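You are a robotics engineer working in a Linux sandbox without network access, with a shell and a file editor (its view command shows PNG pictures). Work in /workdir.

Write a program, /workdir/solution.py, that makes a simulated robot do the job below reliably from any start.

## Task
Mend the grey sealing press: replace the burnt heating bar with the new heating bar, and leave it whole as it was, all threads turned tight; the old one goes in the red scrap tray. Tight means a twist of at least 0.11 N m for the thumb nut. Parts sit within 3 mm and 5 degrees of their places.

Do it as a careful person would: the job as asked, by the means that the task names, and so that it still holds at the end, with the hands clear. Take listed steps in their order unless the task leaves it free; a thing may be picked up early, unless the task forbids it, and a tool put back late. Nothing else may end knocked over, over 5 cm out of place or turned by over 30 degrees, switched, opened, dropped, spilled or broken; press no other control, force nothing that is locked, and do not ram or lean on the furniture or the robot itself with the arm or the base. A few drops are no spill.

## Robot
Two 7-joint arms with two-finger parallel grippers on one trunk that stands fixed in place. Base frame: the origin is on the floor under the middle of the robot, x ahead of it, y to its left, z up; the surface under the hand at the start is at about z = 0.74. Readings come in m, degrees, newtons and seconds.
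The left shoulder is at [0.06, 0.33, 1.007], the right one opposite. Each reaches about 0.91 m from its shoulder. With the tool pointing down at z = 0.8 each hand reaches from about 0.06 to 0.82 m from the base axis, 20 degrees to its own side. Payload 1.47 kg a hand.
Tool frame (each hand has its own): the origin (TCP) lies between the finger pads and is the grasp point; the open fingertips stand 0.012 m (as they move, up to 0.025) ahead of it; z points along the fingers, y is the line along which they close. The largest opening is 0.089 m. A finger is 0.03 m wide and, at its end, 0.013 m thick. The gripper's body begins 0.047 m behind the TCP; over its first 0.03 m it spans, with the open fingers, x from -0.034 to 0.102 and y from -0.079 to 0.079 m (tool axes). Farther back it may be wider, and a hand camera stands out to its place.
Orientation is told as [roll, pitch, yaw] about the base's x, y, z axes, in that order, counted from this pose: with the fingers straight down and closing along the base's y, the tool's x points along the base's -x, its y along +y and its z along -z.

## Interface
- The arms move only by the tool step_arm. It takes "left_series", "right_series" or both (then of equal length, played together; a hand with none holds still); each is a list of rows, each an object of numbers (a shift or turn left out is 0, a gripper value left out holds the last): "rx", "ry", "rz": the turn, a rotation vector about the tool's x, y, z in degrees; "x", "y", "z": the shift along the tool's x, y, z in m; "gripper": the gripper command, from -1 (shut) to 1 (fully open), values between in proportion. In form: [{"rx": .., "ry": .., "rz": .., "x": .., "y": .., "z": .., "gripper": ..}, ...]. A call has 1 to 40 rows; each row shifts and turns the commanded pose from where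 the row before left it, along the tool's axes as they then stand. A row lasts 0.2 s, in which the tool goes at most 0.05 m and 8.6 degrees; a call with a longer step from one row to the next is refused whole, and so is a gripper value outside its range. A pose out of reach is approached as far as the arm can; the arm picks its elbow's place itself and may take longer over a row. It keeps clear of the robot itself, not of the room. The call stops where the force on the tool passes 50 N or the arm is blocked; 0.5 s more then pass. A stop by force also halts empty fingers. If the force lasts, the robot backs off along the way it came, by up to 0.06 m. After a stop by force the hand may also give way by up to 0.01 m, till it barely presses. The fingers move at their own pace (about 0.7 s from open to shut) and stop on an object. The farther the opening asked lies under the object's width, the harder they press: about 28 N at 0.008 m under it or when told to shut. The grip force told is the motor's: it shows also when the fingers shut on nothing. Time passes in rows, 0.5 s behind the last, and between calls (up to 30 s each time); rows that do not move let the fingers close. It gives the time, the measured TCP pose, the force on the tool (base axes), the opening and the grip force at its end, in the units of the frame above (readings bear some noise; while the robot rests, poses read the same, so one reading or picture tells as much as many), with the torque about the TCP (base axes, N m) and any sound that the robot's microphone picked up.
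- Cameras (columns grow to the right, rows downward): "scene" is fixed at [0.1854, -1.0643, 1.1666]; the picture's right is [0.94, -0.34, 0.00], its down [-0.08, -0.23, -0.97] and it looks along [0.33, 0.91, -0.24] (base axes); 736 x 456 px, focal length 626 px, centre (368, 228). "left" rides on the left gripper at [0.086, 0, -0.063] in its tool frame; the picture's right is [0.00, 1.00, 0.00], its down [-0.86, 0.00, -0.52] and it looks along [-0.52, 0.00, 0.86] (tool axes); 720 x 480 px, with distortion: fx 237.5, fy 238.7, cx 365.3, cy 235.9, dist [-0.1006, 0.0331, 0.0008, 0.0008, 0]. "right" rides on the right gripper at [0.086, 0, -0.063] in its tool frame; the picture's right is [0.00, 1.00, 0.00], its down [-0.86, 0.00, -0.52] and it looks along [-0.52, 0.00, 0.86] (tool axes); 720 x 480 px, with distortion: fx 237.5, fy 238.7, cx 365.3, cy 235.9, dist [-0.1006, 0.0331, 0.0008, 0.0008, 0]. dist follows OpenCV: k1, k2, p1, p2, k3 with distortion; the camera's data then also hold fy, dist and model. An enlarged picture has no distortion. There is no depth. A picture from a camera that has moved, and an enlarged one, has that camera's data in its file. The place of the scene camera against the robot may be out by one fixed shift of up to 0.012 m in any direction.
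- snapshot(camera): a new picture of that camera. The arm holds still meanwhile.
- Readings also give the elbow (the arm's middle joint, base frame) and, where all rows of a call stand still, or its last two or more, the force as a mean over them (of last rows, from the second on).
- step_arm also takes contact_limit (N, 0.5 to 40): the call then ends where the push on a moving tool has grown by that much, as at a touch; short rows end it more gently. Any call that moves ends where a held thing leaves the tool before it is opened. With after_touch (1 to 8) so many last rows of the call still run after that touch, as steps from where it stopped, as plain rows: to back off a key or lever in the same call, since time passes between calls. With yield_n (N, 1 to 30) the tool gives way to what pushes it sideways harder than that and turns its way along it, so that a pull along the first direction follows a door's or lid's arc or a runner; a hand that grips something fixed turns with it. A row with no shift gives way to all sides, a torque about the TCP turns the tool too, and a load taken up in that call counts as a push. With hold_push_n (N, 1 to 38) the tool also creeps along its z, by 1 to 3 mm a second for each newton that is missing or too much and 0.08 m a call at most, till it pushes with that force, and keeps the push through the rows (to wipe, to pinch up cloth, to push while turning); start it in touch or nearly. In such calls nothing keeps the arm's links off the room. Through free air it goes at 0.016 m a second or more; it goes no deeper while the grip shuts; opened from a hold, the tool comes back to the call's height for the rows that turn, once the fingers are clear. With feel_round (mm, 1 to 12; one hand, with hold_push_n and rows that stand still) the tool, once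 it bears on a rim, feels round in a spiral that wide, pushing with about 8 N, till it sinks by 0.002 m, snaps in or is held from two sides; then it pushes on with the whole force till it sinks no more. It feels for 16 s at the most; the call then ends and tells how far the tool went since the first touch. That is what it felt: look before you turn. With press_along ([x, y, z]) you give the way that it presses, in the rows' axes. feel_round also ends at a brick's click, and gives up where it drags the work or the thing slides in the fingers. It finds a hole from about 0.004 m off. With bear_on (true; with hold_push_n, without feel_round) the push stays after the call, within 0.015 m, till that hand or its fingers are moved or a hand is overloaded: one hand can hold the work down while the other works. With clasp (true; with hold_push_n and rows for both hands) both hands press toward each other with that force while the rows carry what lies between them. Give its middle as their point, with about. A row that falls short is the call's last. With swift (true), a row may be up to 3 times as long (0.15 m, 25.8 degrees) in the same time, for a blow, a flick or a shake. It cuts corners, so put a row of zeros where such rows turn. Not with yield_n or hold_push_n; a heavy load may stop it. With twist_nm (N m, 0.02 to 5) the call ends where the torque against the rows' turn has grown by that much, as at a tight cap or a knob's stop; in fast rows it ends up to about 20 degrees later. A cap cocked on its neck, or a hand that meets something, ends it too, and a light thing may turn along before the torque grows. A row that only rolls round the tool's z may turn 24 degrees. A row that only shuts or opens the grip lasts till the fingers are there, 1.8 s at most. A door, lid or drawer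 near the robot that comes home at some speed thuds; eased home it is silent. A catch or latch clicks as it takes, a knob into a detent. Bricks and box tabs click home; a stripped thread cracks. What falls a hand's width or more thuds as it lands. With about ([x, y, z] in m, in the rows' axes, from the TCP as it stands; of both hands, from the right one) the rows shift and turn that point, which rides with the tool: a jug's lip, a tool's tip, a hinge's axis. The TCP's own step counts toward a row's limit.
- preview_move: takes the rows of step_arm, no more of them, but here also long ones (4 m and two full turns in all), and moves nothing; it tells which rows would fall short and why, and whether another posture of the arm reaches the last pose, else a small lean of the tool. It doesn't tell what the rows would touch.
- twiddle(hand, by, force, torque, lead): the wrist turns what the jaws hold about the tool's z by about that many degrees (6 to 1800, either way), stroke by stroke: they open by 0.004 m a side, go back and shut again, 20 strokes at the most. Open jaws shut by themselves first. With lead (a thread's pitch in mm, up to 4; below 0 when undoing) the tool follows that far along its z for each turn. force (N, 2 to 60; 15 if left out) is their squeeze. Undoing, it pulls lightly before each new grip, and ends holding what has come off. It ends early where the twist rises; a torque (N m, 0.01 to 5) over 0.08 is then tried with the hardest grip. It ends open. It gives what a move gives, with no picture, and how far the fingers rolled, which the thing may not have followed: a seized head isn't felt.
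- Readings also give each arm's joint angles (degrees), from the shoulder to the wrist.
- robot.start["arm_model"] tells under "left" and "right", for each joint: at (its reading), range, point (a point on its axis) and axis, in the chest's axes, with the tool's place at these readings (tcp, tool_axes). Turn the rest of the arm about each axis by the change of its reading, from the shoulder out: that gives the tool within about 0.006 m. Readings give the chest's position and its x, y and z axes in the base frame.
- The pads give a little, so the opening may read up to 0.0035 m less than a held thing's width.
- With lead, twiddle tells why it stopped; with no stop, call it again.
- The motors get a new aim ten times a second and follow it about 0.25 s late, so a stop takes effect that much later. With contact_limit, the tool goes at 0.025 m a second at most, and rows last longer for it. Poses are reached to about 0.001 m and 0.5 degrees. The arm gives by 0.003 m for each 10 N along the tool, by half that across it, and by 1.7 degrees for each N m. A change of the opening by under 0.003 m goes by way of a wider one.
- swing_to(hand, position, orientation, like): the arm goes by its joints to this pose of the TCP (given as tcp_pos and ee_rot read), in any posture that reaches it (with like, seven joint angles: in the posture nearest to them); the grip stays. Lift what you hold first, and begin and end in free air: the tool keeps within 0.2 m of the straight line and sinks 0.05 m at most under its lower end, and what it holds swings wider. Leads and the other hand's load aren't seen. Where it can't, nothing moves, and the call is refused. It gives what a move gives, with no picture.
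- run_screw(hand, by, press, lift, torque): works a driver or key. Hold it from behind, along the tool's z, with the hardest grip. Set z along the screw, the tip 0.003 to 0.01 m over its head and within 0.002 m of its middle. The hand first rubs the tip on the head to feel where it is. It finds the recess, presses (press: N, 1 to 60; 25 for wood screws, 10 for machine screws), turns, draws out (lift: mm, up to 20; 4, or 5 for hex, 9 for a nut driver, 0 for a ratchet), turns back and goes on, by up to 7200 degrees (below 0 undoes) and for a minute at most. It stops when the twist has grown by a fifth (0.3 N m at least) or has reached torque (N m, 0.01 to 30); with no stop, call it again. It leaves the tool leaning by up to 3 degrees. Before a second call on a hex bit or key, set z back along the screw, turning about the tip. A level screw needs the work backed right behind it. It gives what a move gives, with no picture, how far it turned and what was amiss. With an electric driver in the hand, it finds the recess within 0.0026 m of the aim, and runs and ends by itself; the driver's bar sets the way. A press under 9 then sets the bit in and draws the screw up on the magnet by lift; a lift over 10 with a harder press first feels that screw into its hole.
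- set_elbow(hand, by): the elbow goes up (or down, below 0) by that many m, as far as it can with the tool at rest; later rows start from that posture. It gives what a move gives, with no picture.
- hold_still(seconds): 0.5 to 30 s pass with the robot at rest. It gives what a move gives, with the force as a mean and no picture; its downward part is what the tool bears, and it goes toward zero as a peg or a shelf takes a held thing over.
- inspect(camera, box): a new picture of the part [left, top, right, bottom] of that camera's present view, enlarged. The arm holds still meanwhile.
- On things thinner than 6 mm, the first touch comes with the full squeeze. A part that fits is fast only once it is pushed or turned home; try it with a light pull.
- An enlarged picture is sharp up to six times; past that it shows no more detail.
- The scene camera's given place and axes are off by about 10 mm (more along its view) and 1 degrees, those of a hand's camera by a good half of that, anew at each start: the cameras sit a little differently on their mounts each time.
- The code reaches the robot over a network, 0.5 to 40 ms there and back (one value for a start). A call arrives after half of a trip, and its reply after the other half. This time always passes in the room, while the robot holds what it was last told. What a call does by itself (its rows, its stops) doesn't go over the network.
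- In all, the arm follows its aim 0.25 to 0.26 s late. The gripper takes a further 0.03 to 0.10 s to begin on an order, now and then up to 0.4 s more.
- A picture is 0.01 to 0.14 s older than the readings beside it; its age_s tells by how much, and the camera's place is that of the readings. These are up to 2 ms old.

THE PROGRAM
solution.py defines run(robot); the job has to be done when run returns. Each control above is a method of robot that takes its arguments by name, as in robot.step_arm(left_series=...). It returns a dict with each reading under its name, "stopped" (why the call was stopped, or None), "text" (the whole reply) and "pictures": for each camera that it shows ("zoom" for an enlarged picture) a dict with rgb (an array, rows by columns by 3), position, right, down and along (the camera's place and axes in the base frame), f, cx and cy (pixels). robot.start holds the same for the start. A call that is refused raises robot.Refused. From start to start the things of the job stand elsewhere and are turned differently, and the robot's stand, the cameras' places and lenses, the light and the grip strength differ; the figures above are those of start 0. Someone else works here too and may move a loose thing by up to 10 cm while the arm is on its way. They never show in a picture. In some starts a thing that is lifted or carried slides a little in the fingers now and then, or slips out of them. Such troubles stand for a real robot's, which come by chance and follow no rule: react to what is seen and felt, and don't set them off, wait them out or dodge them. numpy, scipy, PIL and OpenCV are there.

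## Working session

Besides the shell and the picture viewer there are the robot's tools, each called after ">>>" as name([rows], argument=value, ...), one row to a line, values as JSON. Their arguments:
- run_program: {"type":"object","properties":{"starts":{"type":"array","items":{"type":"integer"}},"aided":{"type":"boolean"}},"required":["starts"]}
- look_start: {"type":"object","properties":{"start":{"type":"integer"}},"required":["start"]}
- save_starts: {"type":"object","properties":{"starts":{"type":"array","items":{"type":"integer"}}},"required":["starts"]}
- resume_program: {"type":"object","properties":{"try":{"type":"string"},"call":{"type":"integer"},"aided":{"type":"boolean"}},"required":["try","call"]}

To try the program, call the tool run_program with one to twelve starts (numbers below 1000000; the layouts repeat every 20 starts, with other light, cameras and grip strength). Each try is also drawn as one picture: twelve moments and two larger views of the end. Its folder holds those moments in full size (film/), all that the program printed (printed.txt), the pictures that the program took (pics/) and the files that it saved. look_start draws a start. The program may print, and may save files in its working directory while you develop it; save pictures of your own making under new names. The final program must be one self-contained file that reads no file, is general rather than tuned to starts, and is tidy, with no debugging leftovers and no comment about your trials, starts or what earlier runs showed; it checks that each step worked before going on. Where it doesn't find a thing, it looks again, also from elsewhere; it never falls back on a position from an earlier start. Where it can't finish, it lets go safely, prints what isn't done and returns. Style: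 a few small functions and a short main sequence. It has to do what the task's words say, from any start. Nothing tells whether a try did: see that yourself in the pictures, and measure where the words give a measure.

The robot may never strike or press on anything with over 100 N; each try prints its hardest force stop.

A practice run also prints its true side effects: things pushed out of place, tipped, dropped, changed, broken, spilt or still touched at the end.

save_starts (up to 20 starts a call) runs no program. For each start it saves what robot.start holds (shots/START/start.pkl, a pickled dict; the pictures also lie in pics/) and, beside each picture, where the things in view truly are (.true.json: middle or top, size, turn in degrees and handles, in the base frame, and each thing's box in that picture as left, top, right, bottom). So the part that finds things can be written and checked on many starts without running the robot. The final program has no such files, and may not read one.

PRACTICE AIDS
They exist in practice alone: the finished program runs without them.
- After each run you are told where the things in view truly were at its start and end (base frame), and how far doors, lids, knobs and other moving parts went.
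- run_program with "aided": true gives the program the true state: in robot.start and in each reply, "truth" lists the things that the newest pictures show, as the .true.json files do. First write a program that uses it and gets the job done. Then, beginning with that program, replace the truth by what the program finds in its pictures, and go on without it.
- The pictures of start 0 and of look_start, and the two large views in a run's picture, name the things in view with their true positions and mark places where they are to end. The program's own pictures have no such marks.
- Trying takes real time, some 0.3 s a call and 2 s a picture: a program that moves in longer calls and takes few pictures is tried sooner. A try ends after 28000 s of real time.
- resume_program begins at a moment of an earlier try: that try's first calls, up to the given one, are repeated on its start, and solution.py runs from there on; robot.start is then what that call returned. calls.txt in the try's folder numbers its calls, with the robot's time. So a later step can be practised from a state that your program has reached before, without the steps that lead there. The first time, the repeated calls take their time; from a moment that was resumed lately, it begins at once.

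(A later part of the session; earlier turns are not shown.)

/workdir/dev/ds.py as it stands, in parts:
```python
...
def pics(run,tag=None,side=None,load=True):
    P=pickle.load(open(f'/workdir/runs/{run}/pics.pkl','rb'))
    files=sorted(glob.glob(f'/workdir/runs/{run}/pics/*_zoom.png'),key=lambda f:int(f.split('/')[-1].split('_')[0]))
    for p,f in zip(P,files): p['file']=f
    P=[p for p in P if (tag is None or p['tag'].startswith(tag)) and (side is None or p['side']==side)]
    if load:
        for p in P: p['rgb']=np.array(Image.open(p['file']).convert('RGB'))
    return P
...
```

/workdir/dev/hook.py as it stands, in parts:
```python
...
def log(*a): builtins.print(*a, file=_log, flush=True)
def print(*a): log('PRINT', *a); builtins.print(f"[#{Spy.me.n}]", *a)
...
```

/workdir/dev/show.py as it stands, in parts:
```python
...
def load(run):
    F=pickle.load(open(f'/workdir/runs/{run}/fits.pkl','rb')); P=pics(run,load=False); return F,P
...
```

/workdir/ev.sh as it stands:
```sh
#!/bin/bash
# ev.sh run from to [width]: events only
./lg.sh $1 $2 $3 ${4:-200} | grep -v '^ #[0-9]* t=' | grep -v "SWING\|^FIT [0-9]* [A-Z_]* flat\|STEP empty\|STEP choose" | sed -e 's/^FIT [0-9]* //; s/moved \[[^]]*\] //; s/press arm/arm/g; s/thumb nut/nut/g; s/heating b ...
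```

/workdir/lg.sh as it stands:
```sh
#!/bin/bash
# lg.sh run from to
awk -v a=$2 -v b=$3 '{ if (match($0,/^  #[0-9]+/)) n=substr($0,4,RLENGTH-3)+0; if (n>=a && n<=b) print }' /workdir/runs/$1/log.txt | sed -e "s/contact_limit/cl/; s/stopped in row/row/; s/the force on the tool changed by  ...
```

>>> run_program(starts=[228,242,243,244,245,249,250,251], aided=true)

```text
start 228: the program ran to its end; ended at 915 s after 508 calls; force stops 0; side effects: none; picture: runs/032_start228/film.png
truly, at the start (base frame, m): grey press body middle [0.594, 0.074, 0.789], turned -75.0 degrees; new heating bar middle [0.433, 0.285, 0.756], turned -112.0 degrees; cloth cover middle [0.603, 0.056, 0.798], turned -75.0 degrees; press arm middle [0.599, 0.07, 0.827], turned -75.0 degrees; thumb nut middle [0.573, 0.168, 0.803], turned -75.0 degrees; thumb nut middle [0.633, -0.056, 0.803], turned -75.0 degrees; scrap tray top [0.432, 0.001, 0.744], turned -98.0 degrees; red scrap tray middle [0.432, 0.001, 0.751], turned -98.0 degrees; card rest middle [0.433, 0.285, 0.746], turned -112.0 degrees; yellow sample cone middle [0.437, 0.465, 0.806], turned -90.0 degrees; blue sample cone middle [0.513, 0.465, 0.806], turned -90.0 degrees
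truly, at the end (base frame, m): grey press body middle [0.594, 0.074, 0.789], turned -75.0 degrees; new heating bar middle [0.433, 0.285, 0.756], turned -112.0 degrees; cloth cover middle [0.603, 0.056, 0.798], turned -75.0 degrees; press arm middle [0.6, 0.071, 0.827], turned -75.0 degrees; thumb nut middle [0.573, 0.168, 0.803], turned -75.0 degrees; thumb nut middle [0.634, -0.056, 0.803], turned -75.0 degrees; scrap tray top [0.424, -0.001, 0.744], turned -93.0 degrees; yellow sample cone middle [0.437, 0.465, 0.806], turned -90.0 degrees; blue sample cone middle [0.513, 0.465, 0.806], turned -90.0 degrees; green t-shirt middle [0.406, -0.435, 0.762]; red sample cone middle [0.589, 0.465, 0.806], turned -90.0 degrees; cone carrier middle [0.551, 0.465, 0.782], turned -90.0 degrees; toothpick pot middle [0.426, 0.62, 0.769], turned -90.0 degrees; card rest middle [0.433, 0.285, 0.746], turned -112.0 degrees; green sample cone middle [0.665, 0.465, 0.806], turned -90.0 degrees; red checked tea towel middle [0.643, -0.417, 0.759]
[#34] INJECTED DROP after row 21
[#35] the press arm slipped out of the right hand; trying again
[#114] parked [([0.513, -0.093, 0.762], 90.0, 0)]
[#160] INJECTED DROP after row 31
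[#161] the press arm slipped out of the left hand; trying again
[#290] seated [([0.6, 0.071, 0.827], -75.0, 0)]
[#305] INJECTED DROP after row 1
[#306] the press arm slipped out of the right hand; trying again
[#335] parked [([0.581, -0.261, 0.762], -5.0, 0)]
[#382] INJECTED DROP after row 5
[#383] the press arm slipped out of the right hand; trying again
[#505] seated [([0.6, 0.071, 0.827], -75.0, 0)]
[#505] The press is mended, and the burnt bar is in the scrap tray.

start 242: the program ran to its end; ended at 1263 s after 654 calls; force stops 0; side effects: none; picture: runs/032_start242/film.png
truly, at the start (base frame, m): grey press body middle [0.614, -0.05, 0.789], turned -105.0 degrees; new heating bar middle [0.47, 0.267, 0.756], turned -112.0 degrees; cloth cover middle [0.613, -0.07, 0.798], turned -105.0 degrees; press arm middle [0.616, -0.056, 0.827], turned -105.0 degrees; thumb nut middle [0.643, 0.041, 0.803], turned -105.0 degrees; thumb nut middle [0.582, -0.182, 0.803], turned -105.0 degrees; scrap tray top [0.46, -0.033, 0.744], turned -87.0 degrees; red scrap tray middle [0.46, -0.033, 0.751], turned -87.0 degrees; card rest middle [0.47, 0.267, 0.746], turned -112.0 degrees; yellow sample cone middle [0.437, 0.415, 0.806], turned -90.0 degrees; blue sample cone middle [0.513, 0.415, 0.806], turned -90.0 degrees
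truly, at the end (base frame, m): grey press body middle [0.614, -0.05, 0.789], turned -105.0 degrees; new heating bar middle [0.47, 0.267, 0.756], turned -112.0 degrees; cloth cover middle [0.613, -0.071, 0.798], turned -105.0 degrees; press arm middle [0.617, -0.056, 0.827], turned -105.0 degrees; thumb nut middle [0.643, 0.041, 0.803], turned -105.0 degrees; thumb nut middle [0.582, -0.182, 0.803], turned -105.0 degrees; scrap tray top [0.44, -0.031, 0.744], turned -95.0 degrees; yellow sample cone middle [0.437, 0.415, 0.806], turned -90.0 degrees; blue sample cone middle [0.513, 0.415, 0.806], turned -90.0 degrees; green t-shirt middle [0.406, -0.485, 0.762]; toothpick pot middle [0.426, 0.57, 0.769], turned -90.0 degrees; red sample cone middle [0.589, 0.415, 0.806], turned -90.0 degrees; cone carrier middle [0.551, 0.415, 0.782], turned -90.0 degrees; card rest middle [0.47, 0.267, 0.746], turned -112.0 degrees; green sample cone middle [0.665, 0.415, 0.806], turned -90.0 degrees; red checked tea towel middle [0.643, -0.467, 0.759]
[#37] INJECTED DROP after row 10
[#38] the press arm slipped out of the right hand; trying again
[#166] parked [([0.584, -0.312, 0.762], -5.0, 0)]
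[#211] INJECTED DROP after row 17
[#212] the press arm slipped out of the right hand; trying again
[#359] seated [([0.617, -0.056, 0.827], -105.0, 0)]
[#373] INJECTED DROP after row 27
[#374] the press arm slipped out of the right hand; trying again
[#405] parked [([0.584, -0.313, 0.762], -5.0, 0)]
[#449] INJECTED DROP after row 29
[#450] the press arm slipped out of the right hand; trying again
[#650] seated [([0.617, -0.056, 0.827], -105.0, 0)]
[#650] The press is mended, and the burnt bar is in the scrap tray.

start 243: the program ran to its end; ended at 1081 s after 591 calls; force stops 0; side effects: none; picture: runs/032_start243/film.png
truly, at the start (base frame, m): grey press body middle [0.615, -0.041, 0.789], turned -88.0 degrees; new heating bar middle [0.474, 0.069, 0.756], turned -62.0 degrees; cloth cover middle [0.619, -0.061, 0.798], turned -88.0 degrees; press arm middle [0.619, -0.046, 0.827], turned -88.0 degrees; thumb nut middle [0.616, 0.055, 0.803], turned -88.0 degrees; thumb nut middle [0.623, -0.177, 0.803], turned -88.0 degrees; scrap tray top [0.442, -0.162, 0.744], turned -59.0 degrees; card rest middle [0.474, 0.069, 0.746], turned -62.0 degrees; blue sample cone middle [0.463, 0.315, 0.806], turned -90.0 degrees; yellow sample cone middle [0.387, 0.315, 0.806], turned -90.0 degrees; red scrap tray middle [0.442, -0.162, 0.751], turned -59.0 degrees; red sample cone middle [0.539, 0.315, 0.806], turned -90.0 degrees; cone carrier middle [0.501, 0.315, 0.782], turned -90.0 degrees; green sample cone middle [0.615, 0.315, 0.806], turned -90.0 degrees; leaflet middle [0.785, -0.02, 0.873], turned -88.0 degrees
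truly, at the end (base frame, m): grey press body middle [0.615, -0.041, 0.789], turned -88.0 degrees; new heating bar middle [0.468, 0.07, 0.756], turned -66.0 degrees; cloth cover middle [0.62, -0.061, 0.798], turned -88.0 degrees; press arm middle [0.618, -0.046, 0.827], turned -89.0 degrees; thumb nut middle [0.616, 0.055, 0.803], turned -88.0 degrees; thumb nut middle [0.623, -0.177, 0.803], turned -88.0 degrees; scrap tray top [0.443, -0.161, 0.744], turned -60.0 degrees; yellow sample cone middle [0.387, 0.315, 0.806], turned -90.0 degrees; blue sample cone middle [0.463, 0.315, 0.806], turned -90.0 degrees; toothpick pot middle [0.376, 0.47, 0.769], turned -90.0 degrees; red sample cone middle [0.539, 0.315, 0.806], turned -90.0 degrees; green t-shirt middle [0.356, -0.585, 0.762]; cone carrier middle [0.501, 0.315, 0.782], turned -90.0 degrees; stand plinth middle [0.537, 0.53, 0.752], turned -90.0 degrees; green sample cone middle [0.615, 0.315, 0.806], turned -90.0 degrees; red checked tea towel middle [0.593, -0.567, 0.759]
[#37] INJECTED DROP after row 21
[#38] the press arm slipped out of the right hand; trying again
[#154] parked [([0.377, 0.065, 0.767], 85.0, 3)]
[#200] INJECTED DROP after row 11
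[#201] the press arm slipped out of the right hand; trying again
[#354] seated [([0.618, -0.046, 0.827], -88.0, 0)]
[#368] INJECTED DROP after row 4
[#369] the press arm slipped out of the right hand; trying again
[#477] parked [([0.376, 0.063, 0.767], 85.0, 3)]
[#522] INJECTED DROP after row 34
[#523] the press arm slipped out of the right hand; trying again
[#587] seated [([0.618, -0.046, 0.827], -89.0, 0)]
[#587] The press is mended, and the burnt bar is in the scrap tray.

start 244: the program ran to its end; ended at 966 s after 555 calls; force stops 0; side effects: none; picture: runs/032_start244/film.png
truly, at the start (base frame, m): grey press body middle [0.612, 0.032, 0.789], turned -88.0 degrees; new heating bar middle [0.491, 0.153, 0.756], turned -75.0 degrees; cloth cover middle [0.616, 0.012, 0.798], turned -88.0 degrees; press arm middle [0.616, 0.027, 0.827], turned -88.0 degrees; thumb nut middle [0.612, 0.128, 0.803], turned -88.0 degrees; thumb nut middle [0.621, -0.104, 0.803], turned -88.0 degrees; scrap tray top [0.434, -0.154, 0.744], turned -90.0 degrees; yellow sample cone middle [0.437, 0.315, 0.806], turned -90.0 degrees; blue sample cone middle [0.513, 0.315, 0.806], turned -90.0 degrees; red sample cone middle [0.589, 0.315, 0.806], turned -90.0 degrees; card rest middle [0.491, 0.153, 0.746], turned -75.0 degrees; cone carrier middle [0.551, 0.315, 0.782], turned -90.0 degrees; red scrap tray middle [0.434, -0.154, 0.751], turned -90.0 degrees; green sample cone middle [0.665, 0.315, 0.806], turned -90.0 degrees; toothpick pot middle [0.426, 0.47, 0.769], turned -90.0 degrees
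truly, at the end (base frame, m): grey press body middle [0.612, 0.032, 0.789], turned -88.0 degrees; new heating bar middle [0.529, 0.068, 0.756], turned -63.0 degrees; cloth cover middle [0.616, 0.012, 0.798], turned -88.0 degrees; press arm middle [0.616, 0.027, 0.827], turned -88.0 degrees; thumb nut middle [0.612, 0.128, 0.803], turned -88.0 degrees; thumb nut middle [0.621, -0.104, 0.803], turned -88.0 degrees; scrap tray top [0.424, -0.156, 0.744], turned -85.0 degrees; yellow sample cone middle [0.437, 0.315, 0.806], turned -90.0 degrees; toothpick pot middle [0.426, 0.47, 0.769], turned -90.0 degrees; blue sample cone middle [0.513, 0.315, 0.806], turned -90.0 degrees; green t-shirt middle [0.406, -0.585, 0.762]; red sample cone middle [0.589, 0.315, 0.806], turned -90.0 degrees; cone carrier middle [0.551, 0.315, 0.782], turned -90.0 degrees; stand plinth middle [0.587, 0.53, 0.752], turned -90.0 degrees; green sample cone middle [0.665, 0.315, 0.806], turned -90.0 degrees; red checked tea towel middle [0.643, -0.567, 0.759]
[#39] INJECTED DROP after row 38
[#40] the press arm slipped out of the right hand; trying again
[#71] parked [([0.583, -0.413, 0.762], -5.0, 0)]
[#120] INJECTED DROP after row 26
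[#121] the press arm slipped out of the right hand; trying again
[#332] seated [([0.616, 0.027, 0.827], -88.0, 0)]
[#349] INJECTED DROP after row 37
[#350] the press arm slipped out of the right hand; trying again
[#383] parked [([0.583, -0.413, 0.762], -5.0, 0)]
[#431] INJECTED DROP after row 5
[#432] the press arm slipped out of the right hand; trying again
[#552] seated [([0.616, 0.027, 0.827], -88.0, 0)]
[#552] The press is mended, and the burnt bar is in the scrap tray.

start 245: the program ran to its end; ended at 1064 s after 594 calls; force stops 0; side effects: none; picture: runs/032_start245/film.png
truly, at the start (base frame, m): grey press body middle [0.61, 0.11, 0.789], turned -75.0 degrees; new heating bar middle [0.449, 0.296, 0.756], turned -111.0 degrees; cloth cover middle [0.619, 0.091, 0.798], turned -75.0 degrees; press arm middle [0.615, 0.106, 0.827], turned -75.0 degrees; thumb nut middle [0.589, 0.203, 0.803], turned -75.0 degrees; thumb nut middle [0.65, -0.021, 0.803], turned -75.0 degrees; scrap tray top [0.436, -0.017, 0.744], turned -101.0 degrees; red scrap tray middle [0.436, -0.017, 0.751], turned -101.0 degrees; card rest middle [0.449, 0.296, 0.746], turned -111.0 degrees; yellow sample cone middle [0.437, 0.465, 0.806], turned -90.0 degrees; blue sample cone middle [0.513, 0.465, 0.806], turned -90.0 degrees; red sample cone middle [0.589, 0.465, 0.806], turned -90.0 degrees; cone carrier middle [0.551, 0.465, 0.782], turned -90.0 degrees; green sample cone middle [0.665, 0.465, 0.806], turned -90.0 degrees; leaflet middle [0.818, 0.111, 0.873], turned -92.0 degrees; green t-shirt middle [0.406, -0.435, 0.762]
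truly, at the end (base frame, m): grey press body middle [0.611, 0.11, 0.789], turned -75.0 degrees; new heating bar middle [0.449, 0.296, 0.756], turned -111.0 degrees; cloth cover middle [0.62, 0.091, 0.798], turned -75.0 degrees; press arm middle [0.616, 0.106, 0.827], turned -75.0 degrees; thumb nut middle [0.589, 0.203, 0.803], turned -75.0 degrees; thumb nut middle [0.65, -0.021, 0.803], turned -75.0 degrees; scrap tray top [0.416, -0.024, 0.744], turned -93.0 degrees; yellow sample cone middle [0.437, 0.465, 0.806], turned -90.0 degrees; blue sample cone middle [0.513, 0.465, 0.806], turned -90.0 degrees; green t-shirt middle [0.406, -0.435, 0.762]; red sample cone middle [0.589, 0.465, 0.806], turned -90.0 degrees; cone carrier middle [0.551, 0.465, 0.782], turned -90.0 degrees; toothpick pot middle [0.426, 0.62, 0.769], turned -90.0 degrees; card rest middle [0.449, 0.296, 0.746], turned -111.0 degrees; green sample cone middle [0.665, 0.465, 0.806], turned -90.0 degrees; red checked tea towel middle [0.643, -0.417, 0.759]
[#36] INJECTED DROP after row 11
[#37] the press arm slipped out of the right hand; trying again
[#126] the left hand fell short: stopped in row 11 (left hand): the force on the tool changed by as much as was asked; the commanded pose now lies on the row's line, as far along as the tool got; trying again
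[#130] the right hand fell short: out of reach; trying again
[#138] the right hand fell short: stopped in row 7 (right hand): the arm was blocked (forearm on something outside); the commanded pose is now the measured one; trying again
[#147] the right hand fell short: stopped in row 7 (right hand): the arm was blocked (forearm on something outside); the commanded pose is now the measured one; trying again
[#154] the press arm slipped out of the right hand; trying again
[#195] parked [([0.518, -0.271, 0.762], 0.0, 0)]
[#241] INJECTED DROP after row 8
[#242] the press arm slipped out of the right hand; trying again
[#366] seated [([0.616, 0.106, 0.827], -75.0, 0)]
[#383] INJECTED DROP after row 30
[#384] the press arm slipped out of the right hand; trying again
[#416] parked [([0.589, -0.26, 0.762], -5.0, 0)]
[#463] INJECTED DROP after row 27
[#464] the press arm slipped out of the right hand; trying again
[#590] seated [([0.616, 0.106, 0.827], -75.0, 0)]
[#590] The press is mended, and the burnt bar is in the scrap tray.

start 249: the program ran to its end; ended at 3256 s after 1655 calls; force stops 0; side effects: spare arm on the floor; picture: runs/032_start249/film.png
truly, at the start (base frame, m): grey press body middle [0.625, 0.0, 0.789], turned -72.0 degrees; new heating bar middle [0.46, 0.223, 0.756], turned -79.0 degrees; cloth cover middle [0.635, -0.018, 0.798], turned -72.0 degrees; press arm middle [0.631, -0.004, 0.827], turned -72.0 degrees; thumb nut middle [0.599, 0.092, 0.803], turned -72.0 degrees; thumb nut middle [0.672, -0.128, 0.803], turned -72.0 degrees; scrap tray top [0.464, -0.042, 0.744], turned -91.0 degrees; card rest middle [0.46, 0.223, 0.746], turned -79.0 degrees; yellow sample cone middle [0.437, 0.415, 0.806], turned -90.0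 degrees; blue sample cone middle [0.513, 0.415, 0.806], turned -90.0 degrees; red sample cone middle [0.589, 0.415, 0.806], turned -90.0 degrees; red scrap tray middle [0.464, -0.042, 0.751], turned -91.0 degrees; cone carrier middle [0.551, 0.415, 0.782], turned -90.0 degrees; green sample cone middle [0.665, 0.415, 0.806], turned -90.0 degrees; green t-shirt middle [0.406, -0.485, 0.762]
truly, at the end (base frame, m): grey press body middle [0.625, 0.0, 0.789], turned -72.0 degrees; new heating bar middle [0.46, 0.223, 0.756], turned -79.0 degrees; cloth cover middle [0.635, -0.018, 0.798], turned -72.0 degrees; press arm middle [0.204, 0.272, 0.023], turned -53.0 degrees; thumb nut middle [0.599, 0.092, 0.803], turned -72.0 degrees; thumb nut middle [0.672, -0.128, 0.803], turned -72.0 degrees; scrap tray top [0.466, -0.043, 0.744], turned -91.0 degrees; yellow sample cone middle [0.437, 0.415, 0.806], turned -90.0 degrees; blue sample cone middle [0.513, 0.415, 0.806], turned -90.0 degrees; green t-shirt middle [0.406, -0.485, 0.762]; toothpick pot middle [0.426, 0.57, 0.769], turned -90.0 degrees; red sample cone middle [0.589, 0.415, 0.806], turned -90.0 degrees; cone carrier middle [0.551, 0.415, 0.782], turned -90.0 degrees; green sample cone middle [0.665, 0.415, 0.806], turned -90.0 degrees; card rest middle [0.46, 0.223, 0.746], turned -79.0 degrees; red checked tea towel middle [0.643, -0.467, 0.759]
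[#36] INJECTED DROP after row 35
[#37] the press arm slipped out of the right hand; trying again
[#118] parked [([0.407, 0.078, 0.763], 89.0, 5)]
[#168] INJECTED DROP after row 18
[#169] the press arm slipped out of the left hand; trying again
[#411] the press arm is not to be found; trying again
[#646] the press arm is not to be found; trying again
[#714] the left hand fell short: out of reach; trying again
[#951] the press arm is not to be found; trying again
[#1184] the press arm is not to be found; trying again
[#1413] the press arm is not to be found; trying again
[#1652] The press is not mended: the press arm is not to be found.

start 250: the program ran to its end; ended at 1337 s after 671 calls; force stops 0; side effects: scrap tray tipped; picture: runs/032_start250/film.png
truly, at the start (base frame, m): grey press body middle [0.541, -0.009, 0.789], turned -89.0 degrees; new heating bar middle [0.378, 0.194, 0.756], turned -103.0 degrees; cloth cover middle [0.545, -0.029, 0.798], turned -89.0 degrees; press arm middle [0.545, -0.014, 0.827], turned -89.0 degrees; thumb nut middle [0.542, 0.087, 0.803], turned -89.0 degrees; thumb nut middle [0.548, -0.145, 0.803], turned -89.0 degrees; scrap tray top [0.399, -0.106, 0.744], turned -82.0 degrees; blue sample cone middle [0.463, 0.365, 0.806], turned -90.0 degrees; yellow sample cone middle [0.387, 0.365, 0.806], turned -90.0 degrees; red sample cone middle [0.539, 0.365, 0.806], turned -90.0 degrees; card rest middle [0.378, 0.194, 0.746], turned -103.0 degrees; cone carrier middle [0.501, 0.365, 0.782], turned -90.0 degrees; green sample cone middle [0.615, 0.365, 0.806], turned -90.0 degrees; red scrap tray middle [0.399, -0.106, 0.751], turned -82.0 degrees; leaflet middle [0.749, -0.009, 0.873],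 turned -79.0 degrees
truly, at the end (base frame, m): grey press body middle [0.541, -0.009, 0.789], turned -88.0 degrees; new heating bar middle [0.377, 0.198, 0.756], turned -105.0 degrees; cloth cover middle [0.545, -0.029, 0.798], turned -88.0 degrees; press arm middle [0.528, -0.31, 0.759], turned -179.0 degrees; thumb nut middle [0.542, 0.087, 0.803], turned -88.0 degrees; thumb nut middle [0.548, -0.145, 0.803], turned -88.0 degrees; scrap tray top [0.167, 0.356, 0.018], turned 42.0 degrees; yellow sample cone middle [0.387, 0.365, 0.806], turned -90.0 degrees; blue sample cone middle [0.463, 0.365, 0.806], turned -90.0 degrees; toothpick pot middle [0.376, 0.52, 0.769], turned -90.0 degrees; red sample cone middle [0.539, 0.365, 0.806], turned -90.0 degrees; green t-shirt middle [0.356, -0.535, 0.762]; cone carrier middle [0.501, 0.365, 0.782], turned -90.0 degrees; green sample cone middle [0.615, 0.365, 0.806], turned -90.0 degrees; stand plinth middle [0.537, 0.58, 0.752], turned -90.0 degrees; red checked tea towel middle [0.595, -0.52, 0.756]
JECTED DROP after row 20
[#36] the press arm slipped out of the right hand; trying again
[#119] parked [([0.475, -0.211, 0.762], 90.0, 0)]
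[#165] INJECTED DROP after row 18
[#166] the press arm slipped out of the right hand; trying again
[#380] seated [([0.545, -0.014, 0.827], -88.0, 0)]
[#398] INJECTED DROP after row 3
[#399] the press arm slipped out of the right hand; trying again
[#435] the fingers missed the press arm; trying again
[#454] the fingers missed the press arm; trying again
[#472] the fingers missed the press arm; trying again
[#506] parked [([0.535, -0.358, 0.762], -5.0, 0)]
[#553] INJECTED DROP after row 25
[#554] the press arm slipped out of the right hand; trying again
[#620] the left hand fell short: stopped in row 5 (left hand): the force on the tool changed by as much as was asked; the commanded pose now lies on the row's line, as far along as the tool got; trying again
[#625] the right hand fell short: out of reach; trying again
[#629] the right hand fell short: stopped in row 12 (right hand): the force on the tool changed by as much as was asked; the commanded pose now lies on the row's line, as far along as the tool got; trying again
[#633] the right hand fell short: stopped in row 12 (right hand): the arm was blocked (hand on something outside); the commanded pose is now the measured one; trying again
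[#637] the right hand fell short: stopped in row 12 (right hand): the force on the tool changed by as much as was asked; the commanded pose now lies on the row's line, as far along as the tool got; trying again
[#641] the right hand fell short: stopped in row 12 (right hand): the force on the tool changed by as much as was asked; the commanded pose now lies on the row's line, as far along as the tool got; trying again
[#645] The press is not mended: the right hand fell short: out of reach.
[#647] the right hand fell short: out of reach; trying again
[#651] the right hand fell short: stopped in row 12 (right hand): the force on the tool changed by as much as was asked; the commanded pose now lies on the row's line, as far along as the tool got; trying again
[#655] the right hand fell short: stopped in row 12 (right hand): the arm was blocked (hand on something outside); the commanded pose is now the measured one; trying again
[#659] the right hand fell short: stopped in row 12 (right hand): the force on the tool changed by as much as was asked; the commanded pose now lies on the row's line, as far along as the tool got; trying again

start 251: the program ran to its end; ended at 1007 s after 529 calls; force stops 0; side effects: none; picture: runs/032_start251/film.png
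truly, at the start (base frame, m): grey press body middle [0.576, -0.085, 0.789], turned -74.0 degrees; new heating bar middle [0.4, 0.204, 0.756], turned -69.0 degrees; cloth cover middle [0.586, -0.103, 0.798], turned -74.0 degrees; press arm middle [0.581, -0.089, 0.827], turned -74.0 degrees; thumb nut middle [0.553, 0.008, 0.803], turned -74.0 degrees; thumb nut middle [0.618, -0.214, 0.803], turned -74.0 degrees; scrap tray top [0.388, -0.113, 0.744], turned -96.0 degrees; red scrap tray middle [0.388, -0.113, 0.751], turned -96.0 degrees; green t-shirt middle [0.356, -0.535, 0.762]; card rest middle [0.4, 0.204, 0.746], turned -69.0 degrees; red checked tea towel middle [0.593, -0.517, 0.759]; yellow sample cone middle [0.387, 0.365, 0.806], turned -90.0 degrees; blue sample cone middle [0.463, 0.365, 0.806], turned -90.0 degrees; red sample cone middle [0.539, 0.365, 0.806], turned -90.0 degrees; cone carrier middle [0.501, 0.365, 0.782], turned -90.0 degrees
truly, at the end (base frame, m): grey press body middle [0.576, -0.085, 0.789], turned -74.0 degrees; new heating bar middle [0.4, 0.204, 0.756], turned -69.0 degrees; cloth cover middle [0.586, -0.103, 0.798], turned -74.0 degrees; press arm middle [0.581, -0.089, 0.827], turned -74.0 degrees; thumb nut middle [0.553, 0.008, 0.803], turned -74.0 degrees; thumb nut middle [0.618, -0.214, 0.803], turned -74.0 degrees; scrap tray top [0.353, -0.112, 0.744], turned -94.0 degrees; yellow sample cone middle [0.387, 0.365, 0.806], turned -90.0 degrees; blue sample cone middle [0.463, 0.365, 0.806], turned -90.0 degrees; toothpick pot middle [0.376, 0.52, 0.769], turned -90.0 degrees; red sample cone middle [0.539, 0.365, 0.806], turned -90.0 degrees; green t-shirt middle [0.356, -0.535, 0.762]; cone carrier middle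 [0.501, 0.365, 0.782], turned -90.0 degrees; green sample cone middle [0.615, 0.365, 0.806], turned -90.0 degrees; stand plinth middle [0.537, 0.58, 0.752], turned -90.0 degrees; red checked tea towel middle [0.593, -0.517, 0.759]
[#38] INJECTED DROP after row 27
[#39] the press arm slipped out of the right hand; trying again
[#119] parked [([0.473, -0.17, 0.762], 90.0, 0)]
[#165] INJECTED DROP after row 6
[#166] the press arm slipped out of the right hand; trying again
[#252] seated [([0.581, -0.088, 0.827], -74.0, 0)]
[#266] INJECTED DROP after row 10
[#267] the press arm slipped out of the right hand; trying again
[#351] parked [([0.475, -0.099, 0.762], -85.0, 0)]
[#400] INJECTED DROP after row 4
[#401] the press arm slipped out of the right hand; trying again
[#526] seated [([0.581, -0.089, 0.827], -74.0, 0)]
[#526] The press is mended, and the burnt bar is in the scrap tray.
```

```bash
cd /workdir; ./lg.sh 032_start250 603 634 200 | cut -c1-200 | grep -v "^FIT\|^HOME"; echo; ./lg.sh 032_start245 110 140 200 | cut -c1-200 | grep -v "^FIT\|^HOME"
```

```text
 #605 t=1163.4 r 28 p=[0.3576 -0.4513 1.0603] r=[-0.1 -0.1 -59.9] F=[0.1 0. -0.5] Tz=-0.03 w=0.0889 q=[-36.2 -31.5 10.6] 
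 #606 t=1166.2 r 11 p=[0.4508 -0.0548 0.9022] r=[0. 0.3 -77.3] F=[-0.2 -1. 0.] Tz=-0.03 w=0.0889 q=[-27.4 13.2 65.2] 
 #607 t=1167.3 r 1 g p=[0.4508 -0.0559 0.9015] r=[0. -0.1 -77.6] F=[0.2 1. 0.8] Tz=-0.01 w=0.056 q=[-27.2 13. 65.] 
 #608 t=1171.9 r 10 {'cl': 10} p=[0.4553 -0.0543 0.8048] r=[0. -0.1 -77.6] F=[0.3 0.1 -0.3] Tz=0.01 w=0.056 q=[-16.3 26.9 52.8] 
 #609 t=1172.7 r 1 p=[0.4552 -0.0543 0.8047] r=[0. -0.1 -77.6] F=[0.6 0.1 -0.5] Tz=0.0 w=0.056 q=[-16.3 26.9 52.8] 
 #610 t=1173.4 r 1 p=[0.4544 -0.0549 0.8036] r=[0. -0.1 -77.6] F=[-0.4 -0.2 0.5] Tz=-0.03 w=0.056 q=[-16.3 26.9 52.7] 
 #611 t=1175.3 r 7 {'cl': 6} p=[0.4537 -0.0543 0.7781] r=[0. -0.1 -77.6] F=[0.8 -0.2 -0.3] Tz=-0.06 w=0.056 q=[-13.3 30. 49.] 
 #612 t=1180.8 r 1 g p=[0.4539 -0.0543 0.7782] r=[0. -0.1 -77.6] F=[-1.2 -0.6 0.8] Tz=0.0 w=0.0448 q=[-13.2 30. 48.9] 
 #613 t=1182.7 r 7 {'cl': 14} p=[0.4532 -0.0544 0.7976] r=[0.1 0. -77.6] F=[0. 0.1 -3.8] Tz=0.01 w=0.0448 q=[-15.5 27.3 51.7] 
STEP lay_aside #613 t=1182.7 ['right', 'press arm lie -90 [454.1 -54.7 744.2] [0. -0. 102.5]']
STEP hand_over #613 t=1182.7 ['right']
 #614 t=1184.4 r 6 p=[0.4544 -0.0538 0.8987] r=[0.1 0. -77.6] F=[0.6 -0.7 -5.] Tz=-0.01 w=0.0448 q=[-25.8 14.4 63.8] 
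 #615 t=1188.0 r 15 p=[0.4192 0.0007 0.9383] r=[0.3 0.4 -179.8] F=[-0.3 -0.3 -3.7] Tz=-0.03 w=0.0448 q=[-6.7 8. 51.6] 
 #616 t=1189.7 r 6 p=[0.419 0.001 0.9406] r=[-44.6 0.2 179.7] F=[-1.1 -0.2 -3.5] Tz=-0.02 w=0.0448 q=[-10.6 -6.2 40.8] 
 #617 t=1193.6 l 17 p=[0.472 0.1499 1.0619] r=[0. -0.2 -179.8] F=[-0.5 -0.1 -0.1] Tz=0.0 w=0.0888 q=[-64.6 -29.1 70.9] 
 #618 t=1194.7 l 1 g p=[0.4716 0.1498 1.0619] r=[0. -0.2 -179.9] F=[0. 0.6 -0.4] Tz=0.02 w=0.0606 q=[-64.5 -29.1 70.8] 
 #619 t=1197.2 l 10 p=[0.4675 0.0558 0.9725] r=[45.2 -0.1 -179.9] F=[-0.2 0.2 0.8] Tz=-0.02 w=0.0606 q=[-49.6 -9.4 65.4] 
 #620 t=1198.8 l 11 {'cl': 8} p=[0.4699 0.0491 0.9639] r=[45. 0. -179.8] F=[0.7 0.5 -0.2] Tz=0.0 w=0.0606 q=[-49.5 -6.3 67.5] STOP row 5 (left hand): force
PRINT the left hand fell short: row 5 (left hand): force
 #621 t=1199.7 l 1 g p=[0.4689 0.0492 0.9638] r=[45. 0. -179.8] F=[0.4 -0.5 0.6] Tz=-0.02 w=0.0728 q=[-49.4 -6.7 67.3] 
 #622 t=1200.6 l 1 g p=[0.4689 0.0492 0.9638] r=[45. 0. -179.8] F=[-0.5 -0.4 -0.2] Tz=-0.01 w=0.0888 q=[-49.4 -6.6 67.3] 
 #623 t=1205.7 l 23 p=[0.3623 0.45 1.0586] r=[0. 0.2 60.1] F=[0.1 0.3 -0.5] Tz=0.0 w=0.0888 q=[-25.5 -30. 2.9] ['heard: thud, thud']
 #624 t=1207.7 r 7 {'cl': 14} p=[0.4191 -0.001 0.9568] r=[-44.2 -0.5 179.] F=[-0.2 -0.1 -3.2] Tz=-0.06 w=0.035 q=[-10.7 -8.8 39.9] 
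STEP choose_parking #624 t=1207.7 ['press arm lie -90 [454.1 -54.7 744.2] [0. -0. 102.5]', '[419.6 -2.7 931.1] [0. 0. 0.]']
PARK [496. -364. 740.] [0. 0. 0.]
STEP put #624 t=1207.7 ['right', '[496. -364. 740.] [0. 0. 0.]']
 #625 t=1215.2 r 29 p=[0.4889 -0.3852 0.9153] r=[-89.2 -0.4 179.2] F=[0.4 -0.4 -2.1] Tz=0.0 w=0.035 q=[-49.3 37.9 13.4] 
PRINT the right hand fell short: out of reach; trying again
 #626 t=1215.9 l 1 g p=[0.3624 0.4496 1.0585] r=[0.1 0.1 60.1] F=[-0.5 -0.1 -0.2] Tz=0.0 w=0.0888 q=[-25.5 -30. 3.] 
 #627 t=1217.8 r 7 {'cl': 14} p=[0.4918 -0.3857 0.9349] r=[-89.2 -0.4 179.1] F=[-0.9 0.1 -2.8] Tz=-0.01 w=0.035 q=[-49.5 35.8 13.8] 
STEP choose_parking #627 t=1217.8 ['press arm lie -90 [454.1 -54.7 744.2] [0. -0. 102.5]', '[488.5 -367. 912.6] [0. 0. -0.8]']
PARK [496. -366. 740.] [0. 0. 0.]
STEP put #627 t=1217.8 ['right', '[496. -366. 740.] [0. 0. 0.]']
 #628 t=1221.5 r 10 p=[0.4976 -0.3837 0.914] r=[-90. -0.2 179.7] F=[0.7 -0.9 -2.3] Tz=-0.03 w=0.035 q=[-48.7 39.8 13.8] 
 #629 t=1227.0 r 12 {'cl': 6} p=[0.499 -0.385 0.8035] r=[-89.8 -0.1 179.7] F=[-0.9 -0.4 -1.2] Tz=-0.03 w=0.035 q=[-46.6 55.5 12.2] STOP row 12 (right hand): force
PRINT the right hand fell short: row 12 (right hand): force
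 #630 t=1227.7 l 1 g p=[0.362 0.45 1.0585] r=[0. 0.1 60.1] F=[0.5 -0.5 0.5] Tz=0.03 w=0.0888 q=[-25.4 -30. 2.9] ['the right wrist leant on something, up to 19 N']
 #631 t=1229.6 r 7 {'cl': 14} p=[0.4981 -0.3835 0.8219] r=[-90.2 -0.2 179.7] F=[-0.3 -0.4 -2.4] Tz=0.04 w=0.035 q=[-47. 52.8 12.6] ['the right wrist leant on something, up to 17 N']
STEP choose_parking #631 t=1229.6 ['press arm lie -90 [454.1 -54.7 744.2] [0. -0. 102.5]', '[498.6 -366.5 801.] [0. 0. -0.3]']
PARK [498. -366. 740.] [0. 0. 0.]
STEP put #631 t=1229.6 ['right', '[498. -366. 740.] [0. 0. 0.]']
 #632 t=1232.9 r 8 p=[0.4984 -0.384 0.9128] r=[-90.5 0.1 -179.8] F=[0.7 -0.6 -2.9] Tz=-0.02 w=0.035 q=[-48.9 40.7 14.3] 
 #633 t=1238.4 r 12 {'cl': 6} p=[0.4993 -0.3854 0.8048] r=[-90.1 0.9 -179.6] F=[0.1 0.1 -2.3] Tz=0.01 w=0.035 q=[-46.9 56. 12.7] STOP row 12 (right hand): the arm was blocked (hand on something outsid
PRINT the right hand fell short: row 12 (right hand): the arm was blocked (hand on something outside); the commanded pose is now the measured one; trying again
 #634 t=1239.1 l 1 g p=[0.362 0.45 1.0585] r=[0. 0.1 60.1] F=[-0.9 0. -0.4] Tz=0.0 w=0.0888 q=[-25.4 -30. 2.9] ['the right wrist leant on something, up to 13 N', 'hardest press of base, trunk or arm s

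 #112 t=196.1 r 30 p=[0.3599 -0.4522 1.0592] r=[-0.1 0. -59.9] F=[0.9 -0.3 0.3] Tz=0.01 w=0.0889 q=[-22. -30.3 -0.1] 
 #113 t=199.2 r 12 p=[0.5804 -0.0941 0.8987] r=[-0.1 -1.9 -75.1] F=[-0.6 0.8 -0.1] Tz=0.02 w=0.0889 q=[2.4 25.5 26.8] 
 #114 t=200.4 r 1 g p=[0.5805 -0.0943 0.8982] r=[0. -1.9 -75.1] F=[-0.2 0.2 0.] Tz=-0.01 w=0.0555 q=[2.4 25.5 26.8] 
 #115 t=204.7 r 10 {'cl': 10} p=[0.5821 -0.0928 0.8051] r=[-0.1 -1.9 -75.1] F=[0.2 -0.3 -0.9] Tz=0.01 w=0.0555 q=[2.7 34. 25.8] 
 #116 t=205.4 r 1 p=[0.5822 -0.0926 0.8056] r=[0. -1.9 -75.1] F=[0.4 -0.3 -0.1] Tz=0.0 w=0.0555 q=[2.7 34. 25.8] 
 #117 t=207.4 r 7 {'cl': 6} p=[0.5821 -0.0924 0.7829] r=[0.1 -1.9 -75.1] F=[0.7 -0.6 0.7] Tz=0.0 w=0.0559 q=[3.5 36.3 24.7] 
 #118 t=208.5 r 1 g p=[0.5843 -0.0916 0.7876] r=[0.4 -1.8 -74.9] F=[2.7 -0.5 7.5] Tz=0.06 w=0.039 q=[3.3 36. 25.] 
 #119 t=210.4 r 7 {'cl': 14} p=[0.5813 -0.0914 0.8002] r=[-0.1 -1.9 -74.9] F=[-0.5 0.8 -1.7] Tz=0.05 w=0.0358 q=[3. 34.6 25.6] 
STEP lay_aside #119 t=210.4 ['right', 'press arm lie 90 [571.4 -54.8 744.8] [0. 1.7 104.9]']
STEP hand_over #119 t=210.4 ['right']
 #120 t=212.2 r 6 p=[0.5826 -0.0911 0.9019] r=[-0.1 -2.1 -74.9] F=[-0.3 0.1 -2.8] Tz=0.02 w=0.0351 q=[1.4 26.3 28.7] 
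 #121 t=215.5 r 14 p=[0.4216 -0.0003 0.9413] r=[0.1 0. -0.2] F=[0.1 0.2 -3.] Tz=0.01 w=0.0351 q=[-0.6 7.1 44.6] 
 #122 t=218.2 r 6 p=[0.4211 0.0012 0.9413] r=[44.7 0. 0.] F=[-0.1 0.4 -3.7] Tz=-0.01 w=0.0351 q=[-62.1 48.5 95.] 
 #123 t=222.1 l 17 p=[0.3713 0.1583 1.0602] r=[-0.1 0. 179.9] F=[-0.1 0.6 -1.2] Tz=0.02 w=0.0885 q=[-55.7 -57.1 51.6] 
 #124 t=223.2 l 1 g p=[0.3713 0.1584 1.0602] r=[-0.1 0. 179.9] F=[-1.2 0. 0.3] Tz=0.0 w=0.0606 q=[-55.7 -57.1 51.6] 
 #125 t=225.8 l 10 p=[0.3694 0.0633 0.9653] r=[45. -0.1 179.9] F=[0.7 0.4 0.] Tz=0.0 w=0.0606 q=[-46. -45.2 56.1] 
 #126 t=228.9 l 11 {'cl': 8} p=[0.3706 0.0331 0.9342] r=[44.5 0.1 -179.9] F=[-0.7 1.6 0.1] Tz=0.03 w=0.0606 q=[-46.7 -44. 64.9] STOP row 11 (left hand): force
PRINT the left hand fell short: row 11 (left hand): force
 #127 t=229.8 l 1 g p=[0.3704 0.0319 0.9354] r=[44.8 -0.1 -179.9] F=[-0.6 -0.1 0.8] Tz=-0.01 w=0.0726 q=[-46.6 -43.8 64.8] 
 #128 t=230.8 l 1 g p=[0.3704 0.0319 0.9354] r=[44.8 -0.1 -179.9] F=[0.2 -0.6 0.3] Tz=-0.01 w=0.0888 q=[-46.6 -43.8 64.8] 
 #129 t=235.9 l 23 p=[0.3593 0.4512 1.0594] r=[0. 0.4 59.8] F=[-0.2 0. 0.1] Tz=-0.03 w=0.0888 q=[-38.5 -31.2 12.3] 
 #130 t=240.4 r 19 p=[0.3654 -0.4498 1.0674] r=[-0.5 -0.8 -59.8] F=[0.1 -0.3 -3.] Tz=-0.02 w=0.0336 q=[-123.2 56.4 133.8] 
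PRINT the right hand fell short: out of reach; trying again
 #131 t=241.2 l 1 g p=[0.359 0.4513 1.0598] r=[0. 0.4 59.9] F=[-0.5 -0.4 0.] Tz=-0.05 w=0.0888 q=[-38.5 -31.2 12.3] 
 #132 t=242.1 r 1 p=[0.3601 -0.4488 1.0584] r=[0.1 -0.1 -60.1] F=[-0.1 0.2 -2.] Tz=0.05 w=0.0336 q=[-124.2 58.3 133.7] 
 #135 t=245.4 r 7 {'cl': 14} p=[0.3582 -0.4497 1.0793] r=[0.1 -0.1 -60.1] F=[0.1 -0.5 -3.1] Tz=0.0 w=0.0336 q=[-85.9 88.7 143.5] 
STEP choose_parking #135 t=245.4 ['press arm lie 90 [571.4 -54.8 744.8] [0. 1.7 104.9]', '[325. -423. 1052.2] [0. 0. 119.9]']
PARK [532. -270. 740.] [0. 0. 180.]
STEP put #135 t=245.4 ['right', '[532. -270. 740.] [0. 0. 180.]']
 #136 t=256.3 r 40 p=[0.5462 -0.296 0.863] r=[62.3 -0.2 0.] F=[-0.9 0.3 -2.2] Tz=-0.02 w=0.0336 q=[-85.6 106.8 92.2] 
 #137 t=257.6 r 4 p=[0.5694 -0.2988 0.9136] r=[90.1 0.2 0.1] F=[0.6 -0.2 -2.9] Tz=0.0 w=0.0336 q=[-82.7 113.6 91.8] 
 #138 t=260.4 r 13 {'cl': 6} p=[0.5705 -0.3017 0.8718] r=[88.9 -0.6 -0.1] F=[-0.4 0.8 -1.7] Tz=-0.03 w=0.0336 q=[-82.8 116.6 89.8] STOP row 7 (right hand): the arm was blocked (forearm on something ou
PRINT the right hand fell short: row 7 (right hand): the arm was blocked (forearm on something outside); the commanded pose is now the measured one; trying again
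 #139 t=261.2 l 1 g p=[0.3589 0.4517 1.0597] r=[0. 0.4 59.9] F=[0.1 0.3 -0.1] Tz=0.06 w=0.0888 q=[-38.4 -31.2 12.3] ['the right forearm leant on something, up to 14 N', 'hardest press of base, trunk o
 #140 t=262.1 r 2 p=[0.5719 -0.3023 0.9007] r=[89. -0.6 -0.2] F=[-0.3 -0.1 -1.7] Tz=-0.01 w=0.0336 q=[-82.6 113.2 90.9] ['the right forearm leant on something, up to 11 N', 'hardest press of base, tru
```

```bash
cd /workdir; ./ev.sh 032_start249 36 175 170 | grep -v "^ARM\|^HOME" | cut -c1-170 | head -40; ./lg.sh 032_start249 166 170 200 | cut -c1-200
```

```text
PRINT the arm slipped out of the right hand; trying again
STEP move #41 t=54.7 ['arm [583.4 -313.6 776.6] [-0.2 0.2 -179.9]']
SEARCH arm [16, 17] 0.71 None [564 -276 740] -174 | 0.46 None [542 -254 804] 180
SEARCH arm [16, 17] 0.52 None [544 -268 740] 180 | 0.46 None [542 -254 804] 180
SEARCH arm [16, 17] 0.92 90 [570 -276 752] 180 | 0.92 -90 [544 -256 792] -177 | 0.89 -90 [542 -254 804] -177
STEP peer #68 t=101.0 ['right', 'arm [583.4 -313.6 776.6] [-0.2 0.2 -179.9]', '[570. -276. 752.] [180.]']
PEER [572.8 -282.2 744.2] [0. 1.8 -179.3] 90 [([0.554, -0.277, 0.761], 0.0, 62)]
STEP pick #83 t=129.0 ['right', 'arm lie 90 [572.8 -282.2 744.2] [0. 1.8 -179.3]', '[571.7 -282.2 778.1] [0. -1.8 0.7]']
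STEP lay_aside #90 t=147.3 ['right', 'arm lie 90 [572.8 -282.2 744.2] [0. 1.8 -179.3]']
STEP hand_over #90 t=147.3 ['right']
PARK [402. 98. 740.] [-90.]
STEP put #104 t=180.9 ['left', '[402. 98. 740.] [-90.]']
PRINT parked [([0.407, 0.078, 0.763], 89.0, 5)]
TRAY loose [465.7 -43. 740.] [-0.1 0.1 88.7] agree [0.8, 1.0] [([0.466, -0.043, 0.751], -91.0, 0)]
TRAY loose [465.7 -43. 740.] [-0. 0.1 88.7] agree [0.8, 1.0] [([0.466, -0.043, 0.751], -91.0, 0)]
TRAY loose [465.7 -43. 740.] [-0.1 0.1 88.7] agree [0.8, 1.0] [([0.466, -0.043, 0.751], -91.0, 0)]
PARK [550. -104. 740.] [90.]
PARK [614. -186. 740.] [35.]
PARK [418. -200. 740.] [85.]
STEP move #136 t=238.6 ['arm [406.1 93.1 740.] [-91.1]']
STEP pick #158 t=279.8 ['left', 'arm [406.1 92.9 740.] [-91.1]', '[406.1 92.9 786.] [-91.1]']
STEP put #167 t=305.3 ['left', '[635.6 -18. 804.] [108.3]']
PRINT INJECTED DROP after row 18
PRINT the arm slipped out of the left hand; trying again
STEP move #173 t=312.9 ['arm [415.4 81.9 799.2] [0.1 -0.1 -106.7]']
 #166 t=303.4 l 1 g p=[0.4067 0.0919 0.7876] r=[0. 0.1 -91.] F=[0.3 0.2 0.2] Tz=0.0 w=0.0322 q=[-66.6 -50.8 99.1] 
 #167 t=305.3 l 7 {'cl': 14} p=[0.4064 0.0923 0.8071] r=[0. 0.1 -91.] F=[-0.1 -0.7 -3.2] Tz=0.02 w=0.0315 q=[-64.4 -50.7 95.2] 
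STEP put #167 t=305.3 ['left', '[635.6 -18. 804.] [0. -0. 108.3]']
PRINT INJECTED DROP after row 18
 #169 t=307.9 l 1 g p=[0.4151 0.081 0.8468] r=[0.1 -0.1 -106.7] F=[-0.1 -0.1 0.1] Tz=0.02 w=0.0003 q=[-62.9 -46. 91.] 
PRINT the press arm slipped out of the left hand; trying again
 #170 t=309.1 l 1 g p=[0.4151 0.081 0.8468] r=[0.1 0. -106.7] F=[-0.4 -0.6 -0.5] Tz=-0.02 w=0.0249 q=[-62.9 -46. 91.] 
```

```bash
cd /workdir; ./ev.sh 032_start250 553 612 170 | grep -v "^ARM\|^HOME\|^SEARCH" | cut -c1-170 | head -20; echo; ./ev.sh 032_start250 398 480 170 | grep -v "^ARM\|^HOME\|^SEARCH" | cut -c1-170 | head -20; echo; cat > dev/tray.py <<'E'
import sys,pickle,numpy as np
for run in sys.argv[1:]:
    P=pickle.load(open(f'/workdir/runs/{run}/pics.pkl','rb')); last=None
    L=[l for l in open(f'/workdir/runs/{run}/log.txt') if l.startswith('STEP') ]
    for p in P:
        t=[t for t in p['truth'] or [] if t['name']=='red scrap tray']
        if not t: continue
        c=np.array(t[0]['centre'])
        if last is not None and np.linalg.norm(c-last[0])>0.003:
            steps=[l.split()[1] for l in L if last[1]-12<=int(l.split()[2][1:])<=p['n'] and l.split()[1] in('rake','pick','put','hand_over')]
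            print(run,last[1],p['n'],((c-last[0])*1000).round(),t[0]['yaw']-last[2],steps)
        last=c,p['n'],t[0]['yaw']
E
python dev/tray.py $(ls runs | grep "^03[012]")
```

```text
PRINT the arm slipped out of the right hand; trying again
STEP move #557 t=1042.4 ['arm [499.3 -28. 876.2] [0.3 0. 91.7]']
STEP peer #587 t=1099.5 ['right', 'arm [499.3 -28. 876.2] [0.3 0. 91.7]', '[454. -54. 752.] [102.]']
PEER [454.1 -54.7 744.2] [102.5] -90 [([0.448, -0.038, 0.763], -76.0, 90)]
STEP pick #604 t=1157.1 ['right', 'arm lie -90 [454.1 -54.7 744.2] [102.5]', '[454.1 -54.7 778.2] [-77.5]']

PRINT the arm slipped out of the right hand; trying again
STEP move #402 t=742.0 ['arm [545.7 -30.1 875.4] [0. 0.1 91.4]']
STEP pick #424 t=795.9 ['right', 'arm [538.2 -29.6 805.3] [0.2 -1.5 90.1]', '[538.3 -30.5 839.3] [0.2 -1.5 90.1]']
PRINT the fingers missed the arm; trying again
STEP move #439 t=824.1 ['arm [538.2 -29.6 805.3] [0.2 -1.5 90.1]']
STEP pick #446 t=841.0 ['right', 'arm [535.5 -29.2 808.1] [0.3 -2. 89.9]', '[535.7 -30.6 848.1] [0.3 -2. 89.9]']
PRINT the fingers missed the arm; trying again
STEP move #458 t=866.4 ['arm [535.5 -29.2 808.1] [0.3 -2. 89.9]']
STEP pick #465 t=882.7 ['right', 'arm [533. -28.6 808.5] [-0.1 -2.5 88.7]', '[532.9 -30.1 842.5] [-0.1 -2.5 88.7]']
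PRINT the fingers missed the arm; trying again
STEP move #476 t=906.8 ['arm [533. -28.6 808.5] [-0.1 -2.5 88.7]']

030_start221 938 951 [ -2. -11.   0.] -2.0 ['rake']
030_start223 1020 1037 [-5. -3.  0.] -2.0 ['pick']
030_start228 79 92 [ 28. -15.   0.] -13.0 ['rake']
031_start228 79 92 [ 23. -12.   0.] -10.0 ['rake']
031_start228 1126 1142 [-6.  0.  0.] 1.0 ['pick', 'hand_over']
031_start241 904 921 [ 2. 10.  0.] 5.0 ['pick', 'put']
031_start241 1008 1042 [ 0. -3.  0.] 1.0 ['pick', 'hand_over', 'put']
032_start228 152 169 [-9. -1.  0.] 4.0 ['pick', 'put']
032_start242 27 45 [-4.  1.  0.] -1.0 ['pick', 'put']
032_start242 441 456 [-5.  0.  0.] -2.0 ['pick', 'put']
032_start242 543 557 [-8.  1.  0.] -3.0 ['rake']
032_start244 109 129 [-10.  -2.   0.] 5.0 ['pick', 'put']
032_start245 26 44 [-20.  -7.   0.] 8.0 ['pick', 'put']
032_start251 258 274 [-7. -3.  0.] 3.0 ['pick', 'put']
032_start251 314 348 [ 6. -1.  0.] 2.0 ['pick', 'hand_over', 'put']
032_start251 390 409 [-34.   5.   0.] -3.0 ['pick', 'put']
```

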